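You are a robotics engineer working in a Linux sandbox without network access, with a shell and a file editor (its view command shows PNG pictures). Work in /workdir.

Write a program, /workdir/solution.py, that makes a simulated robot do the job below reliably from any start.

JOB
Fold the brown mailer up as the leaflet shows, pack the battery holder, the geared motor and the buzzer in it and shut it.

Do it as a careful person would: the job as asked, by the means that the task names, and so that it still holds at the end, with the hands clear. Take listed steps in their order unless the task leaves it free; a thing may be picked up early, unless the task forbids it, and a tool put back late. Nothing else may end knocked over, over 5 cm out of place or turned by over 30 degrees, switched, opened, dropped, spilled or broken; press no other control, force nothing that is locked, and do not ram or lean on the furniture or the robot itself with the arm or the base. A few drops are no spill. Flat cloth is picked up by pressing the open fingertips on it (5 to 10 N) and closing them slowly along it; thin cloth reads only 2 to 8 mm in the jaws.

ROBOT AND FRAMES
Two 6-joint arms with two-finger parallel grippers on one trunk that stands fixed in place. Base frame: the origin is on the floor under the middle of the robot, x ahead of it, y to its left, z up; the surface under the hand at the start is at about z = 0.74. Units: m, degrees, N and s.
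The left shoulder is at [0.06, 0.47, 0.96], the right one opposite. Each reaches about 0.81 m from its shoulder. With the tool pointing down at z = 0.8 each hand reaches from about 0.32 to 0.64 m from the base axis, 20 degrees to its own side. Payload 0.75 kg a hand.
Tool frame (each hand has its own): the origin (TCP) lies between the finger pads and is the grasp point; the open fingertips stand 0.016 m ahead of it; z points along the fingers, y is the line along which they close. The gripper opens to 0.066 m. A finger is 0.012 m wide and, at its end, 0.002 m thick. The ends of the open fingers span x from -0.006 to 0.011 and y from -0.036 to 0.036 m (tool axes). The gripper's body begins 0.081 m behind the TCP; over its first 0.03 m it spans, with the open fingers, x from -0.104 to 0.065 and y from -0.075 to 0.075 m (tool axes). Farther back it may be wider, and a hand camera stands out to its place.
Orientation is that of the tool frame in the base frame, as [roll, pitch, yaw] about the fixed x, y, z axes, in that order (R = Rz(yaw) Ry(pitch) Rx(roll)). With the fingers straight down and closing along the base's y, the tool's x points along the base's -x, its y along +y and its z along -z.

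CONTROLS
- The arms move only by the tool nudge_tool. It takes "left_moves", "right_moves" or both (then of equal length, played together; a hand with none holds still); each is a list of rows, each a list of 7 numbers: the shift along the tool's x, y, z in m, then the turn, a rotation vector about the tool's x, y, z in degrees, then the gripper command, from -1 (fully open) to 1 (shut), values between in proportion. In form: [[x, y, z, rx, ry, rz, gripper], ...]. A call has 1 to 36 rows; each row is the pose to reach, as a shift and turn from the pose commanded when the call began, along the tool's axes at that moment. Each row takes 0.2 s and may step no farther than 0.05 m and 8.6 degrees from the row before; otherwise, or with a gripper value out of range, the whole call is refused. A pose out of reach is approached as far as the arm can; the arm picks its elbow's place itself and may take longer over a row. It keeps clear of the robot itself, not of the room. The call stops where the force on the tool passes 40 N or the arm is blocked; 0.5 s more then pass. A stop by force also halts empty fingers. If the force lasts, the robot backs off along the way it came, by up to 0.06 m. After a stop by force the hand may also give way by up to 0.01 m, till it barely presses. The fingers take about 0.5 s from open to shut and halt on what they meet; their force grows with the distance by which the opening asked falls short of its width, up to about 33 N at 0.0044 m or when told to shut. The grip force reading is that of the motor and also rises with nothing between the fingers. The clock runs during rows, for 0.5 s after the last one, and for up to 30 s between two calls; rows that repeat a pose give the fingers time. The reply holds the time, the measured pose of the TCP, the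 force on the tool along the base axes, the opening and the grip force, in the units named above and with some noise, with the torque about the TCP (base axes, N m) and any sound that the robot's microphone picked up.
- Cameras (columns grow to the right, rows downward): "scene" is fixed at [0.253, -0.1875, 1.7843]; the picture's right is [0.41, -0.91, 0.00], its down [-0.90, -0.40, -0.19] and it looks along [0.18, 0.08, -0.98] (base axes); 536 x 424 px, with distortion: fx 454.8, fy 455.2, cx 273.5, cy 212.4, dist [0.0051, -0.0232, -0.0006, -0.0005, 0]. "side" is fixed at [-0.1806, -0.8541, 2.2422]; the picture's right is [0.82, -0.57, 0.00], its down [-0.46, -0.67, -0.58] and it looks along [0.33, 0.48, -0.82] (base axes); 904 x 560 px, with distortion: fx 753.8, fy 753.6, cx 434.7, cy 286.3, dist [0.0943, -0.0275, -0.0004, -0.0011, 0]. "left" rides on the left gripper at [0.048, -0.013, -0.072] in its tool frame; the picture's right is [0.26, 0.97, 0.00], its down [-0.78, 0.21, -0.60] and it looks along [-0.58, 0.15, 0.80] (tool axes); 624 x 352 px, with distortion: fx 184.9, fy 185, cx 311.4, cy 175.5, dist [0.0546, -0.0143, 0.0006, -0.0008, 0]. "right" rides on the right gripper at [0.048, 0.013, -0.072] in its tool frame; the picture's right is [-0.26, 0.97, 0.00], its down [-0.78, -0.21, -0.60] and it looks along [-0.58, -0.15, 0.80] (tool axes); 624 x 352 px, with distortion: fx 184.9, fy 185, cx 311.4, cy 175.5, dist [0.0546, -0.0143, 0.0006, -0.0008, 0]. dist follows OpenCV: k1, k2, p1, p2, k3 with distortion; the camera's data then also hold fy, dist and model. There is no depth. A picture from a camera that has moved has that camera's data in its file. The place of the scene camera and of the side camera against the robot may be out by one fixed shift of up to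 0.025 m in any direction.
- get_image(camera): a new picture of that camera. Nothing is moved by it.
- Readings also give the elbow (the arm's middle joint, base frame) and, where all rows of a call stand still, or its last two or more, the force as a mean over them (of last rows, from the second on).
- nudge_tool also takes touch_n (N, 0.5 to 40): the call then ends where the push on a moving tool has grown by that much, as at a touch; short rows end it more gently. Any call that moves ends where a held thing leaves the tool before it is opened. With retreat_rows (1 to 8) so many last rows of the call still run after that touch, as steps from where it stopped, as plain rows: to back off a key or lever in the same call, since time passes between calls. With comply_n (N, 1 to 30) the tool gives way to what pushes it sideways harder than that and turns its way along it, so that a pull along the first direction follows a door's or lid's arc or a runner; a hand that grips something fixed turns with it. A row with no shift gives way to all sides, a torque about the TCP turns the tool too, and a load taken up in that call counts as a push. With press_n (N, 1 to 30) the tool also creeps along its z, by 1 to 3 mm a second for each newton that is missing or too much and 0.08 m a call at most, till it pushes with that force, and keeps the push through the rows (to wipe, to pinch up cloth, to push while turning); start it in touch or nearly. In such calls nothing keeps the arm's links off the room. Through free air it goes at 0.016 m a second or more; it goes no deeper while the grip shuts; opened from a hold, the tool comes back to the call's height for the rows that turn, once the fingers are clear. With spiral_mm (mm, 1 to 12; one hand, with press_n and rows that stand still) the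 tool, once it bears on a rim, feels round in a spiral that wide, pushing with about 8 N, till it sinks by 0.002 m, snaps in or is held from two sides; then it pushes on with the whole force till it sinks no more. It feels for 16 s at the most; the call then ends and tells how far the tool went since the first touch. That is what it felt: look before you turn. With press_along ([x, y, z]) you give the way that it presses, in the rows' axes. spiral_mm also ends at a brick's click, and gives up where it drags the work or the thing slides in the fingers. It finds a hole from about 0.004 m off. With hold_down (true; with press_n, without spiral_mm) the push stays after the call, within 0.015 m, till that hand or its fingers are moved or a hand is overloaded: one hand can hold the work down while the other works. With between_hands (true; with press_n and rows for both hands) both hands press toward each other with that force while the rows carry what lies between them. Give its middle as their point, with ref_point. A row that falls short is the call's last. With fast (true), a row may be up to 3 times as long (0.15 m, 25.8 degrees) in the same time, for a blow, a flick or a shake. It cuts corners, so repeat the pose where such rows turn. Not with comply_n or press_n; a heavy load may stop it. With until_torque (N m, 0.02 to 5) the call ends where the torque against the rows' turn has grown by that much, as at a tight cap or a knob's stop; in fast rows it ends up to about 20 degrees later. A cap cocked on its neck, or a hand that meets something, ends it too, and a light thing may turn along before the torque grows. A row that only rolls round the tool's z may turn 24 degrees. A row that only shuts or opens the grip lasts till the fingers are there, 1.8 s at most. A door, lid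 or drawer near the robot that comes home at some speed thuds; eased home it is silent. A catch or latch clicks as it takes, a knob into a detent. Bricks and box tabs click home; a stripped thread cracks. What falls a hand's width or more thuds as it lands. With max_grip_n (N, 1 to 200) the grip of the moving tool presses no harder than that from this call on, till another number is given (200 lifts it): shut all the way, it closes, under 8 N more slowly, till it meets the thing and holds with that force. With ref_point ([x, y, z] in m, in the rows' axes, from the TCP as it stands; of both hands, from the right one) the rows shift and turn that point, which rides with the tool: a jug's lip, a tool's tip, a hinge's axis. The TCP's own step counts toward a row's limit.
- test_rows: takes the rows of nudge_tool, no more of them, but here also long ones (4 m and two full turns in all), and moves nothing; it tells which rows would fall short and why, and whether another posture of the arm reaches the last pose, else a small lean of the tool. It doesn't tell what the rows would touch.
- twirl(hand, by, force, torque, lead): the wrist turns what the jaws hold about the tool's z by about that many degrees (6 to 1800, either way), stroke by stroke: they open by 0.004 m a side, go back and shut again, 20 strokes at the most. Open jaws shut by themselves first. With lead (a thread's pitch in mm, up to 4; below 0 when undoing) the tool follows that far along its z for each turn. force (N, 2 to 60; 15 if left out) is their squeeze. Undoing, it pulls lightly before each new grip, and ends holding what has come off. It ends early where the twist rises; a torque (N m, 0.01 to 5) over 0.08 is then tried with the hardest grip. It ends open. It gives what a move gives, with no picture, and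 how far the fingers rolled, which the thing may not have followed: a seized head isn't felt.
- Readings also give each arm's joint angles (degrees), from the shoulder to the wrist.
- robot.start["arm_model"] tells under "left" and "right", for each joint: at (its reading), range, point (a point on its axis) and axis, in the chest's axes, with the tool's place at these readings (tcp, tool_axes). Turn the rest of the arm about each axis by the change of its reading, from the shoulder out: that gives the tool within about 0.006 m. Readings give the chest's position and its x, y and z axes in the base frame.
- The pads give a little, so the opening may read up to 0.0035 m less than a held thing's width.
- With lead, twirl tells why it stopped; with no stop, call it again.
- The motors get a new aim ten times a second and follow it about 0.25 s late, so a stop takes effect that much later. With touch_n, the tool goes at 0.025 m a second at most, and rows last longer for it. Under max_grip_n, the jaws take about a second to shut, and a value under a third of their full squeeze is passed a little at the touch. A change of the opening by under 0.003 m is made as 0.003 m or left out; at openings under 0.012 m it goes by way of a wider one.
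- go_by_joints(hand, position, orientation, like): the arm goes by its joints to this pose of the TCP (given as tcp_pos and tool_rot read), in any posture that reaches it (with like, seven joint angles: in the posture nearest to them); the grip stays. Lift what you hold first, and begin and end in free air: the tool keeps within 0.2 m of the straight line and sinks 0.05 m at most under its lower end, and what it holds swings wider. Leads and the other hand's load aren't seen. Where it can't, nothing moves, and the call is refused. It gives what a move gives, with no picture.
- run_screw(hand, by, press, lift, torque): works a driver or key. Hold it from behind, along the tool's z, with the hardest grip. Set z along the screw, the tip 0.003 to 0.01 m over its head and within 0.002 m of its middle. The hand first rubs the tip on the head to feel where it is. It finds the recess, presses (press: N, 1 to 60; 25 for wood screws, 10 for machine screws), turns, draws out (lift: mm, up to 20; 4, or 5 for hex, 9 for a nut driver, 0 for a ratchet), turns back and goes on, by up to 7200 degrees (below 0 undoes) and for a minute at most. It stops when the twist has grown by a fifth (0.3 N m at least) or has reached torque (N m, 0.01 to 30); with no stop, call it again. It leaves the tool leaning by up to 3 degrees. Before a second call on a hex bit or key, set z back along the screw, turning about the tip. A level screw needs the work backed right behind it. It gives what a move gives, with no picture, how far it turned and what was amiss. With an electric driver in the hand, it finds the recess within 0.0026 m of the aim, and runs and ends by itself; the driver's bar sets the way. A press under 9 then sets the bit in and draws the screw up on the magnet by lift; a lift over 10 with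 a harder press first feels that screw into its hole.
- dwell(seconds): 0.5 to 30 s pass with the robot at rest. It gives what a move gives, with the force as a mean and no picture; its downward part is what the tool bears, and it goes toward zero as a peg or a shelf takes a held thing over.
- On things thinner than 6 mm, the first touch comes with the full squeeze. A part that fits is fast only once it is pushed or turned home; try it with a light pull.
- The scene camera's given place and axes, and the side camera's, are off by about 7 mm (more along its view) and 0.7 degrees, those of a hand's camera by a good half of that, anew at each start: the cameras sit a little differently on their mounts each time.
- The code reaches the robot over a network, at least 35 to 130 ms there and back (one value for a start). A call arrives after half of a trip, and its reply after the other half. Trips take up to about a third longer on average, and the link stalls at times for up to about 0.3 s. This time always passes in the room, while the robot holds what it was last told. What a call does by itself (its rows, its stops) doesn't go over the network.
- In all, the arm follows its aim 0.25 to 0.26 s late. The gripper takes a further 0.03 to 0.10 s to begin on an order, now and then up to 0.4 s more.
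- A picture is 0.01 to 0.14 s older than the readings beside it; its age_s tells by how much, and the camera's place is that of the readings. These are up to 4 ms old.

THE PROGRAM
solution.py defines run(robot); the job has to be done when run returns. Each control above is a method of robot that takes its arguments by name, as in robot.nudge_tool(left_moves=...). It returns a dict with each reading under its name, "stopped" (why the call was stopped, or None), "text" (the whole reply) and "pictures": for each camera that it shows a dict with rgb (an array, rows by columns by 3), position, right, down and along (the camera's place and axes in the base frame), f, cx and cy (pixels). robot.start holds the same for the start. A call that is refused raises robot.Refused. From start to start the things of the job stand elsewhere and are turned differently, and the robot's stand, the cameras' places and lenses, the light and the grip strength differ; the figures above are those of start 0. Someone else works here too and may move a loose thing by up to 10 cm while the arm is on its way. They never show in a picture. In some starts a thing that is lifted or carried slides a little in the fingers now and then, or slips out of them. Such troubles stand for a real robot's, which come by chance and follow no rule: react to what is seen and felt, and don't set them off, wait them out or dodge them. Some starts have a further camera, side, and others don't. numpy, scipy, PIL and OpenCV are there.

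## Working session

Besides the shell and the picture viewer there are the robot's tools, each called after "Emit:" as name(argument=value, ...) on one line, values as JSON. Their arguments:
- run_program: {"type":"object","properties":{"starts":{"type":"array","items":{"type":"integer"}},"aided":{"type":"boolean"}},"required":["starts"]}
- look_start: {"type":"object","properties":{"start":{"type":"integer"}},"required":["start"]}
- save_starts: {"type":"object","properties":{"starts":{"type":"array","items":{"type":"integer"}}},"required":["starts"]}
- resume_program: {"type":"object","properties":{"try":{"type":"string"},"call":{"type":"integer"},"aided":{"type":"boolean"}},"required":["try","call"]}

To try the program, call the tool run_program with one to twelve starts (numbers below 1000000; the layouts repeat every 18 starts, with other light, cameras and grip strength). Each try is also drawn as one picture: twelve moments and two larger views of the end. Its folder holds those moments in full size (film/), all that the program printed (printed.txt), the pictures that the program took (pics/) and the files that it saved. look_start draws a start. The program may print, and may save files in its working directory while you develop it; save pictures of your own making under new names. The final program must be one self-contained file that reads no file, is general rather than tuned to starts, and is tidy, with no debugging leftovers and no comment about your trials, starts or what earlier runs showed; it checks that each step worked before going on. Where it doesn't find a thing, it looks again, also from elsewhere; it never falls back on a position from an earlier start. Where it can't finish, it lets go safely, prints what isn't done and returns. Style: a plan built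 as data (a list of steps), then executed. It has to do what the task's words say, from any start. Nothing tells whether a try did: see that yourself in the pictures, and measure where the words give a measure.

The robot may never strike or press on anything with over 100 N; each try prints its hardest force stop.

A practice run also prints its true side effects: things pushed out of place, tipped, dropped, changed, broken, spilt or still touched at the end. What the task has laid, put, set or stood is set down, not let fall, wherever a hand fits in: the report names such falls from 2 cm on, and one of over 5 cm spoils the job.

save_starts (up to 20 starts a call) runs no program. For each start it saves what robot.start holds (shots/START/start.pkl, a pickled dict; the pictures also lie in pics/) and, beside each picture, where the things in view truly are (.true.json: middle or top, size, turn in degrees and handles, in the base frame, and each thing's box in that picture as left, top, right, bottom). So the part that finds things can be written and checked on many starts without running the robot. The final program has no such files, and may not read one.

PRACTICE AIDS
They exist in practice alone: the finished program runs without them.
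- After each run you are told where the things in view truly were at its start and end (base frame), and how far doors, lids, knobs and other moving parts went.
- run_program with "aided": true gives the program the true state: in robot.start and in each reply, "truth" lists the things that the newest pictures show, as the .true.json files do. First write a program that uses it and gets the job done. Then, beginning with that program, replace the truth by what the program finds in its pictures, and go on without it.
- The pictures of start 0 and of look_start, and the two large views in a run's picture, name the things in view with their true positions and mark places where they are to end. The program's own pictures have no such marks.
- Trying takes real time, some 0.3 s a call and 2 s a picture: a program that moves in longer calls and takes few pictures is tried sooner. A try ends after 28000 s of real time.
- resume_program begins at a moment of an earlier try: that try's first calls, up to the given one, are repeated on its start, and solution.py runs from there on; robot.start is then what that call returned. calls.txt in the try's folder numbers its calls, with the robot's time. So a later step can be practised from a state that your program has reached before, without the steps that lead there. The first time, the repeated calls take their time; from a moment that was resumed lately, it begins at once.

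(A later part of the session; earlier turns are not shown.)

```bash
cd /workdir; ls; ls dev; wc -l dev/*.py
```

```text
dev
pics
runs
shots
solution.py
start0
all.py
arm.py
blank.py
cal0.py
cam.py
card.py
clear.py
drv0.py
dry.py
exp1.py
exp10.py
exp11.py
exp12.py
exp13.py
exp14.py
exp15.py
exp16.py
exp17.py
exp18.py
exp19.py
exp2.py
exp20.py
exp21.py
exp22.py
exp3.py
exp4.py
exp5.py
exp6.py
exp7.py
exp8.py
exp9.py
fing.py
fiterr.py
harness.py
kin.py
lay.py
lg.py
mk.sh
mont.py
move.py
ops.py
ops0.py
ortho.py
regall.py
stiff.py
track.py
tt.py
util.py
v.py
z.py
     6 dev/all.py
   109 dev/arm.py
    62 dev/blank.py
    40 dev/cal0.py
    22 dev/cam.py
    30 dev/card.py
    34 dev/clear.py
    40 dev/drv0.py
    55 dev/dry.py
    32 dev/exp1.py
    16 dev/exp10.py
    30 dev/exp11.py
    22 dev/exp12.py
    25 dev/exp13.py
    15 dev/exp14.py
    12 dev/exp15.py
    19 dev/exp16.py
    26 dev/exp17.py
    12 dev/exp18.py
     7 dev/exp19.py
    30 dev/exp2.py
    15 dev/exp20.py
    25 dev/exp21.py
     9 dev/exp22.py
    22 dev/exp3.py
    23 dev/exp4.py
    26 dev/exp5.py
    21 dev/exp6.py
    17 dev/exp7.py
    14 dev/exp8.py
    15 dev/exp9.py
    29 dev/fing.py
    38 dev/fiterr.py
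    68 dev/harness.py
    51 dev/kin.py
    16 dev/lay.py
    14 dev/lg.py
    14 dev/mont.py
    87 dev/move.py
    69 dev/ops.py
    70 dev/ops0.py
    31 dev/ortho.py
    17 dev/regall.py
    27 dev/stiff.py
    90 dev/track.py
    23 dev/tt.py
     7 dev/util.py
    18 dev/v.py
    10 dev/z.py
  1510 total
```

```bash
cd /workdir; cat dev/mk.sh; cat dev/kin.py dev/arm.py dev/move.py
```

```text
#!/bin/bash
cd /workdir; cat dev/kin.py dev/cam.py dev/blank.py dev/fing.py dev/arm.py dev/cal0.py dev/harness.py dev/util.py dev/move.py dev/card.py dev/track.py dev/ops.py "$@" > solution.py; python3 -c "import ast;ast.parse(open('solution.py').read())"
import numpy as np
from scipy.spatial.transform import Rotation as Rot
HANDS = ('left', 'right')
def rx(a):
    c, s = np.cos(a), np.sin(a); return np.array([[1, 0, 0], [0, c, -s], [0, s, c]])
def ry(a):
    c, s = np.cos(a), np.sin(a); return np.array([[c, 0, s], [0, 1, 0], [-s, 0, c]])
def rz(a):
    c, s = np.cos(a), np.sin(a); return np.array([[c, -s, 0], [s, c, 0], [0, 0, 1]])
def pose(R=None, p=(0, 0, 0)):
    T = np.eye(4)
    if R is not None: T[:3, :3] = R
    T[:3, 3] = p
    return T
def inv(T): return pose(T[:3, :3].T, -T[:3, :3].T @ T[:3, 3])
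def apply(T, P): return np.asarray(P, float) @ T[:3, :3].T + T[:3, 3]
def rotvec(R): return Rot.from_matrix(R).as_rotvec()
def exp6(v): return pose(Rot.from_rotvec(v[3:]).as_matrix(), v[:3])
def log6(T): return np.r_[T[:3, 3], rotvec(T[:3, :3])]
def unit(v):
    v = np.asarray(v, float); return v / np.linalg.norm(v)
def from_rpy(p, rpy): return pose(Rot.from_euler('xyz', rpy, degrees=True).as_matrix(), p)
SHOULDER = {'left': np.array([0.06, 0.47, 0.96]), 'right': np.array([0.06, -0.47, 0.96])}
UPPER, FORE, HAND = np.array([0.06, 0, 0.3]), 0.3, 0.1997
Q_LO = np.radians([-175, -104, 2, -175, -105, -175]); Q_HI = np.radians([175, 70, 178, 175, 126, 175])
def chain(h, q):
    """frames after each joint (own joint convention, same for both arms)"""
    R1 = rz(q[0]); R2 = R1 @ ry(q[1]); p0 = SHOULDER[h]
    p1 = p0 + R2 @ UPPER; R3 = R2 @ ry(q[2]); R4 = R3 @ rz(q[3])
    p2 = p1 + R3[:, 2] * FORE; R5 = R4 @ ry(q[4]); R6 = R5 @ rz(q[5])
    return [pose(R1, p0), pose(R2, p0), pose(R3, p1), pose(R4, p2), pose(R5, p2), pose(R6, p2 + R6[:, 2] * HAND)]
def fk(h, q): return chain(h, q)[-1]
def ik(h, T, near=None, flip=None):
    w = T[:3, 3] - T[:3, 2] * HAND - SHOULDER[h]
    a = np.linalg.norm(UPPER); off = np.arctan2(UPPER[0], UPPER[2]); d = np.linalg.norm(w)
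    if d >= a + FORE: return None
    q1 = np.arctan2(w[1], w[0])
    q2 = np.arctan2(np.hypot(w[0], w[1]), w[2]) - np.arccos(np.clip((a * a + d * d - FORE ** 2) / (2 * a * d), -1, 1)) - off
    q3 = np.pi - np.arccos(np.clip((a * a + FORE ** 2 - d * d) / (2 * a * FORE), -1, 1)) + off
    M = (rz(q1) @ ry(q2 + q3)).T @ T[:3, :3]
    sols = []
    for s in (1, -1):
        q5 = s * np.arccos(np.clip(M[2, 2], -1, 1))
        sols.append(np.array([q1, q2, q3, np.arctan2(s * M[1, 2], s * M[0, 2]), q5, np.arctan2(s * M[2, 1], -s * M[2, 0])]))
    if flip is not None: return sols[flip]
    if near is None: return sols[0]
    for q in sols: q[3:] = near[3:] + (q[3:] - near[3:] + np.pi) % (2 * np.pi) - np.pi
    return min(sols, key=lambda q: np.abs(q - near).sum())
def q_read(h, a):
    a = np.radians(np.delete(np.array(a, float), 2))
    return a * (np.array([-1, 1, 1, -1, 1, -1]) if h == 'left' else 1)
TABLE = 0.74
def tool_pose(p, z, x_hint):
    z = unit(z); x = np.asarray(x_hint, float); x = unit(x - z * (x @ z))
    return pose(np.c_[x, np.cross(z, x), z], p)
def flat(x, y, yaw): return pose(rz(yaw), [x, y, TABLE])
def gravity(h, q):
    c = chain(h, q)
    masses = [(1, 0.8, apply(c[1], [0.02, 0, 0.21])), (2, 0.32, apply(c[2], [0, 0, 0.1])), (3, 0.41, apply(c[2], [0, 0, 0.25])), (4, 0.115, apply(c[4], [0, 0, 0.04])), (5, 0.85, apply(c[5], [-0.015, 0, -0.105]))]
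    out = np.zeros(6)
    for j, k in ((1, 1), (2, 1), (3, 2), (4, 1)):
        a = c[j][:3, k]
        out[j] = sum(9.81 * m * ((p - c[j][:3, 3]) @ [a[1], -a[0], 0]) for i, m, p in masses if i >= j)
    return out
SAG = np.radians([0, 0.14, 0.11, 0.55, 0.15, 0]); PLAY = np.radians([0.12, 0.1, 0.42, 0.18, 0.2, 0.22]); PLAY_LOAD = np.radians([0, 0.075, 0, 0, 0, 0])
CAL_SIGMA = np.r_[[0.003] * 3, [0.005] * 3, [0.005] * 3, [0.008] * 3, [0.015] * 3, [0.06] * 3]
class Arm:
    def __init__(s, h, start):
        s.h = h; s.x = np.zeros(18); s.grip = -1.0; s.views = []; s.fingers = []
        s.q = q_read(h, start[h + '_joint angles']); s.take(start)
        s.mount0 = inv(s.read) @ View(start['pictures'][h]).given
        s.q_cmd = s.q.copy(); s.q_aim = s.q.copy(); s.side = np.zeros(6); s.bias = np.zeros(6); s.cmd = s.read.copy()
    def take(s, r):
        s.read = from_rpy(r[s.h + '_tcp_pos'], r[s.h + '_tool_rot']); s.width = r[s.h + '_grip_width']
        q = q_read(s.h, r[s.h + '_joint angles']); fine = ik(s.h, s.read, q)
        s.q = fine if fine is not None and np.abs(fine - q).max() < 0.02 else q
        s.force = np.array(r[s.h + '_ft_force'])
    def tool(s, q=None, x=None):
        x = s.x if x is None else x; S = pose(p=SHOULDER[s.h])
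        return S @ exp6(x[:6]) @ inv(S) @ fk(s.h, (s.q if q is None else q) + x[12:])
    def mount(s, x=None): return s.mount0 @ exp6((s.x if x is None else x)[6:12])
    def joints(s, T, near):
        S = pose(p=SHOULDER[s.h]); q = ik(s.h, S @ inv(exp6(s.x[:6])) @ inv(S) @ T, near + s.x[12:])
        return None if q is None else q - s.x[12:]
    def aim(s): return s.tool(s.q_aim)
    def order(s, q):
        """the motor command that brings the joints from their last aim to q against weight and friction"""
        s.side = np.clip(s.side + (q - s.q_aim) / np.radians(0.1), -1, 1); s.q_aim = q; g = gravity(s.h, q)
        s.q_cmd = q - SAG * g + (PLAY + PLAY_LOAD * np.abs(g)) * s.side + s.bias
        return fk(s.h, s.q_cmd)
def calibrate(arms, B, views):
    """fits both arms' joint zeros, stands and camera mounts, and the blank's place, to the registered views"""
    def res(x):
        Bx = B @ pose(rz(x[38]), [x[36], x[37], 0]); out = []
        for i, a in enumerate(arms):
            xa = x[18 * i:18 * i + 18]; M = a.mount(xa)
            out += [L @ log6(inv(Bx @ C) @ a.tool(q, xa) @ M) for h, q, C, L in views if h == a.h]
            out += [((v.project(P, M) - uv) * n).sum(1) for v, P, n, uv in a.fingers]
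        return np.concatenate(out)
    x = np.r_[arms[0].x, arms[1].x, 0, 0, 0]
    for scale in (30, 2.5): x, H = solve(res, x, np.r_[CAL_SIGMA, CAL_SIGMA, 0.015, 0.015, 0.03], np.zeros(39), scale)
    arms[0].x, arms[1].x = x[:18], x[18:36]
    return B @ pose(rz(x[38]), [x[36], x[37], 0]), res(x)
def whiten(H): return np.linalg.inv(np.linalg.cholesky(np.linalg.inv(H + np.eye(6)) + np.diag([0.0004 ** 2] * 3 + [0.002 ** 2] * 3)))
class Trouble(Exception): pass
class Rig:
    def __init__(s, robot):
        s.robot = robot; s.arm = {h: Arm(h, robot.start) for h in HANDS}; s.reply = robot.start
    def take(s, r):
        s.reply = r
        for a in s.arm.values(): a.take(r)
    def jump(s, h, q):
        a = s.arm[h]; T = a.order(q)
        s.take(s.robot.go_by_joints(hand=h, position=T[:3, 3].tolist(), orientation=Rot.from_matrix(T[:3, :3]).as_euler('xyz', degrees=True).tolist(), like=np.insert(np.degrees(q * q_read(h, [np.degrees(1)] * 7)), 2, 0).tolist()))
        a.cmd = T
    def play(s, paths, grips=None, **kw):
        """paths: joint aims, one a row, for one or both hands"""
        n = max(len(p) for p in paths.values()); grips = grips or {}
        for i in range(0, n, 36):
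            moves = {}
            for h, p in paths.items():
                a = s.arm[h]; a.grip = grips.get(h, a.grip); back = inv(a.cmd); rows = []
                for q in (list(p) + [p[-1]] * n)[:n][i:i + 36]:
                    a.cmd = a.order(q); v = log6(back @ a.cmd); rows.append(np.r_[v[:3], np.degrees(v[3:]), a.grip].tolist())
                moves[h + '_moves'] = rows
            s.take(s.robot.nudge_tool(**moves, **kw))
            if s.reply['stopped']: raise Trouble(s.reply['stopped'])
    def track(s, h, poses, step=0.02, turn=5.0):
        """joint aims along straight lines through the poses"""
        a = s.arm[h]; q = a.q_aim; A = a.aim(); out = []
        for T in poses:
            d = T[:3, 3] - A[:3, 3]; w = rotvec(A[:3, :3].T @ T[:3, :3])
            n = int(max(np.linalg.norm(d) / step, np.degrees(np.linalg.norm(w)) / turn)) + 1
            for k in range(1, n + 1):
                q = a.joints(pose(A[:3, :3] @ Rot.from_rotvec(w * k / n).as_matrix(), A[:3, 3] + d * k / n), q)
                if q is None or (q < Q_LO + 0.02).any() or (q > Q_HI - 0.02).any(): raise Trouble('the %s hand cannot reach its aim %s' % (h, q if q is None else np.degrees(q)))
                out.append(q)
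            A = T
        return out
    def move(s, h, poses, step=0.02, grip=None, **kw):
        s.play({h: s.track(h, poses, step)}, None if grip is None else {h: grip}, **kw)
    def swing(s, h, q):
        a = s.arm[h]; Q = [a.q_aim + (q - a.q_aim) * t for t in np.linspace(0, 1, 21)]; T = [fk(h, x) for x in Q]
        d = np.array([log6(inv(A) @ B) for A, B in zip(T[:-1], T[1:])])
        n = int(20 * max(np.linalg.norm(d[:, :3], axis=1).max() / 0.032, np.degrees(np.linalg.norm(d[:, 3:], axis=1).max()) / 6.5)) + 1
        return [a.q_aim + (q - a.q_aim) * k / n for k in range(1, n + 1)]
    def settle(s, h, tol=0.0008, tries=4):
        a = s.arm[h]
        for k in range(tries):
            if np.linalg.norm(a.tool()[:3, 3] - a.aim()[:3, 3]) < tol: return
            e = a.q_aim - a.q; big = np.abs(e) > np.radians([0.06, 0.06, 0.08, 0.2, 0.12, 0.4])
            turn = big & (np.sign(e) * a.side < 0.5)
            a.side = np.where(big, np.sign(e), a.side); a.bias = a.bias + np.where(big & ~turn, 0.9 * e, 0)
            s.play({h: [a.q_aim] * 2})
    def look(s, cam):
        r = s.robot.get_image(camera=cam); v = View(r['pictures'][cam])
        if cam in HANDS:
            a = s.arm[cam]; q = ik(cam, v.given @ inv(a.mount0), a.q); v.q = a.q if q is None else q
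            v.T = a.tool(v.q) @ a.mount()
        return v
from collections import namedtuple
TABLE = 0.74; OPEN = 0.066; TIP = np.array([0.0035, 0, 0.0153]); OWN = {'left': -1, 'right': 1}; OTHER = {'left': 'right', 'right': 'left'}
X_, Y_, Z_ = np.eye(3)
def sind(a): return np.sin(np.radians(a))
def cosd(a): return np.cos(np.radians(a))
def way(az, el): return np.array([cosd(el) * cosd(az), cosd(el) * sind(az), -sind(el)])
Stop = namedtuple('Stop', 'T width push')
def stop(h, B, p, z, x, w=0.0, finger=None, push=(0, 0, 0)):
    """a fingertip's place, the tool's axes, the opening and the force to exert, in the box frame with X toward the hand's own side"""
    m = np.array([OWN[h], 1, 1]); T = tool_pose(m * p, m * z, m * np.asarray(x, float)); off = TIP.copy()
    if finger is not None: off[1] = np.sign(T[:3, 1] @ (m * finger)) * (w / 2 + 0.001)
    T = B @ T @ pose(p=-off); F = B[:3, :3] @ (m * push)
    return Stop(T, w, np.r_[F, np.cross(T[:3, :3] @ off, F)])
def jacobian(h, q):
    c = chain(h, q); axes = [c[j][:3, k] for j, k in enumerate((2, 1, 1, 2, 1, 2))]
    return np.array([np.r_[np.cross(a, c[5][:3, 3] - T[:3, 3]), a] for a, T in zip(axes, c)]).T
GIVE = np.radians([0.75, 0.15, 0.16, 0.8, 0.35, 2.0])
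def order(a, q, push):
    load = jacobian(a.h, q).T @ push; g = gravity(a.h, q); want = q + GIVE * load
    a.side = np.clip(a.side + (want - getattr(a, 'want', a.q_aim)) / np.radians(0.1), -1, 1); a.q_aim, a.want, a.push = q, want, push
    a.q_cmd = want - SAG * g + (PLAY + PLAY_LOAD * np.abs(g)) * a.side + a.bias
    return fk(a.h, a.q_cmd)
def felt(a):
    load = (a.want - a.q) / GIVE; W = GIVE / np.radians([0.15, 0.25, 0.25, 0.3, 0.25, 1.0]); J = jacobian(a.h, a.q)[:3].T
    return np.linalg.lstsq(J * W[:, None], load * W, rcond=None)[0]
def tip_of(rig, h, B, finger=None):
    a = rig.arm[h]; m = np.array([OWN[h], 1, 1]); T = inv(B) @ a.tool(); off = TIP.copy()
    if finger is not None: off[1] = np.sign(T[:3, 1] @ (m * finger)) * (a.width / 2 + 0.001)
    return m * apply(T, off)
def balls(a, q, w):
    """the hand and forearm as balls"""
    T = a.tool(q); c = chain(a.h, q + a.x[12:]); out = []
    for s in (1, -1):
        out += [(0.0035 - 0.075 * t, s * (w / 2 + 0.001 + 0.27 * t), 0.0153 - t, 0.005 + 0.2 * t) for t in (0.005, 0.02, 0.04, 0.06, 0.074)]
    out += [(x, y, z, 0.02) for x in (-0.015, 0.015) for y in (-0.055, -0.02, 0.02, 0.055) for z in (-0.1, -0.125)]
    out += [(-0.08, 0, -0.105, 0.027), (-0.05, 0, -0.125, 0.025), (0.048, 0, -0.09, 0.022), (0, 0, -0.16, 0.04), (0, 0, -0.2, 0.045)]
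    out = np.array(out); P = apply(T, out[:, :3]); e, wr = c[2][:3, 3], c[3][:3, 3]
    return np.r_[P, [wr + (e - wr) * t for t in (0.2, 0.4, 0.6, 0.8, 1)]], np.r_[out[:, 3], [0.04] * 5]
def gaps(rig, qs, ws):
    b = {h: balls(rig.arm[h], qs[h], ws[h]) for h in HANDS}; (P, r), (Q, u) = b['left'], b['right']
    hands = (np.linalg.norm(P[:, None] - Q[None], axis=2) - r[:, None] - u[None]).min()
    P, r = np.r_[P, Q], np.r_[r, u]; body = r > 0.0199
    deck = (np.hypot(np.maximum(P[:, 0] - 0.176, 0), np.maximum(np.abs(P[:, 2] - 0.88) - 0.025, 0)) - r).min()
    return np.array([hands, deck, (P[body, 2] - r[body] - TABLE).min()])
def now_row(a): return np.r_[a.q_aim, (1 - a.grip) / 2 * OPEN, getattr(a, 'push', np.zeros(6))]
def rows_for(rig, h, stops, step, turn=5.0):
    a = rig.arm[h]; q = a.q_aim; A = a.aim(); e0 = now_row(a)[6:]; out = []
    for T, w, push in stops:
        d = T[:3, 3] - A[:3, 3]; v = rotvec(A[:3, :3].T @ T[:3, :3]); e = np.r_[w, push]
        n = int(max(np.linalg.norm(d) / step, np.degrees(np.linalg.norm(v)) / turn, abs(w - e0[0]) / 0.02, np.linalg.norm(e[1:4] - e0[1:4]) / 4)) + 1
        for k in range(1, n + 1):
            q = a.joints(pose(A[:3, :3] @ Rot.from_rotvec(v * k / n).as_matrix(), A[:3, 3] + d * k / n), q)
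            if q is None or (q < Q_LO + 0.02).any() or (q > Q_HI - 0.02).any(): raise Trouble('the %s hand cannot reach its aim %s' % (h, q if q is None else np.degrees(q)))
            out.append(np.r_[q, e0 + (e - e0) * k / n])
        A, e0 = T, e
    return np.array(out)
def run_rows(rig, paths, **kw):
    n = max(len(p) for p in paths.values()); now = {h: now_row(rig.arm[h]) for h in HANDS}
    paths = {h: np.stack([np.interp(np.arange(1, n + 1) / n * len(p), np.arange(len(p) + 1), c) for c in np.r_[[now[h]], p].T], 1) for h, p in paths.items()}
    for i in range(0, n, 36):
        moves = {}
        for h, p in paths.items():
            a = rig.arm[h]; back = inv(a.cmd); rows = []
            for row in p[i:i + 36]:
                a.cmd = order(a, row[:6], row[7:]); v = log6(back @ a.cmd); a.grip = float(np.clip(1 - 2 * row[6] / OPEN, -1, 1)); rows.append(np.r_[v[:3], np.degrees(v[3:]), a.grip].tolist())
            moves[h + '_moves'] = rows
        rig.take(rig.robot.nudge_tool(**moves, **kw))
        if rig.reply['stopped'] or 'out of reach' in rig.reply['text']: raise Trouble(rig.reply['stopped'] or 'short')
def go(rig, h, stops, step=0.01, **kw): run_rows(rig, {h: rows_for(rig, h, stops, step)}, **kw)
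def both(rig, stops, step=0.01, **kw): run_rows(rig, {h: rows_for(rig, h, s, step) for h, s in stops.items()}, **kw)
def fly(rig, stops):
    paths = {}
    for h, (T, w, push) in stops.items():
        a = rig.arm[h]; q = a.joints(T, np.r_[a.q_aim[:3], 0, 1.2, 0])
        if q is None: raise Trouble('no reach')
        q[3:] = (q[3:] + np.pi) % (2 * np.pi) - np.pi
        paths[h] = np.array([np.r_[x, w, np.zeros(6)] for x in rig.swing(h, q)])
    run_rows(rig, paths)
def settle(rig, h, tol=0.0008, tries=4):
    a = rig.arm[h]
    for k in range(tries):
        if np.linalg.norm(a.tool()[:3, 3] - a.aim()[:3, 3]) < tol: return
        e = a.q_aim - a.q; big = np.abs(e) > np.radians([0.06, 0.06, 0.08, 0.2, 0.12, 0.4])
        turn = big & (np.sign(e) * a.side < 0.5)
        a.side = np.where(big, np.sign(e), a.side); a.bias = a.bias + np.where(big & ~turn, 0.9 * e, 0)
        run_rows(rig, {h: np.array([now_row(a)] * 2)})
def wait(rig, t): rig.take(rig.robot.dwell(seconds=t))
```

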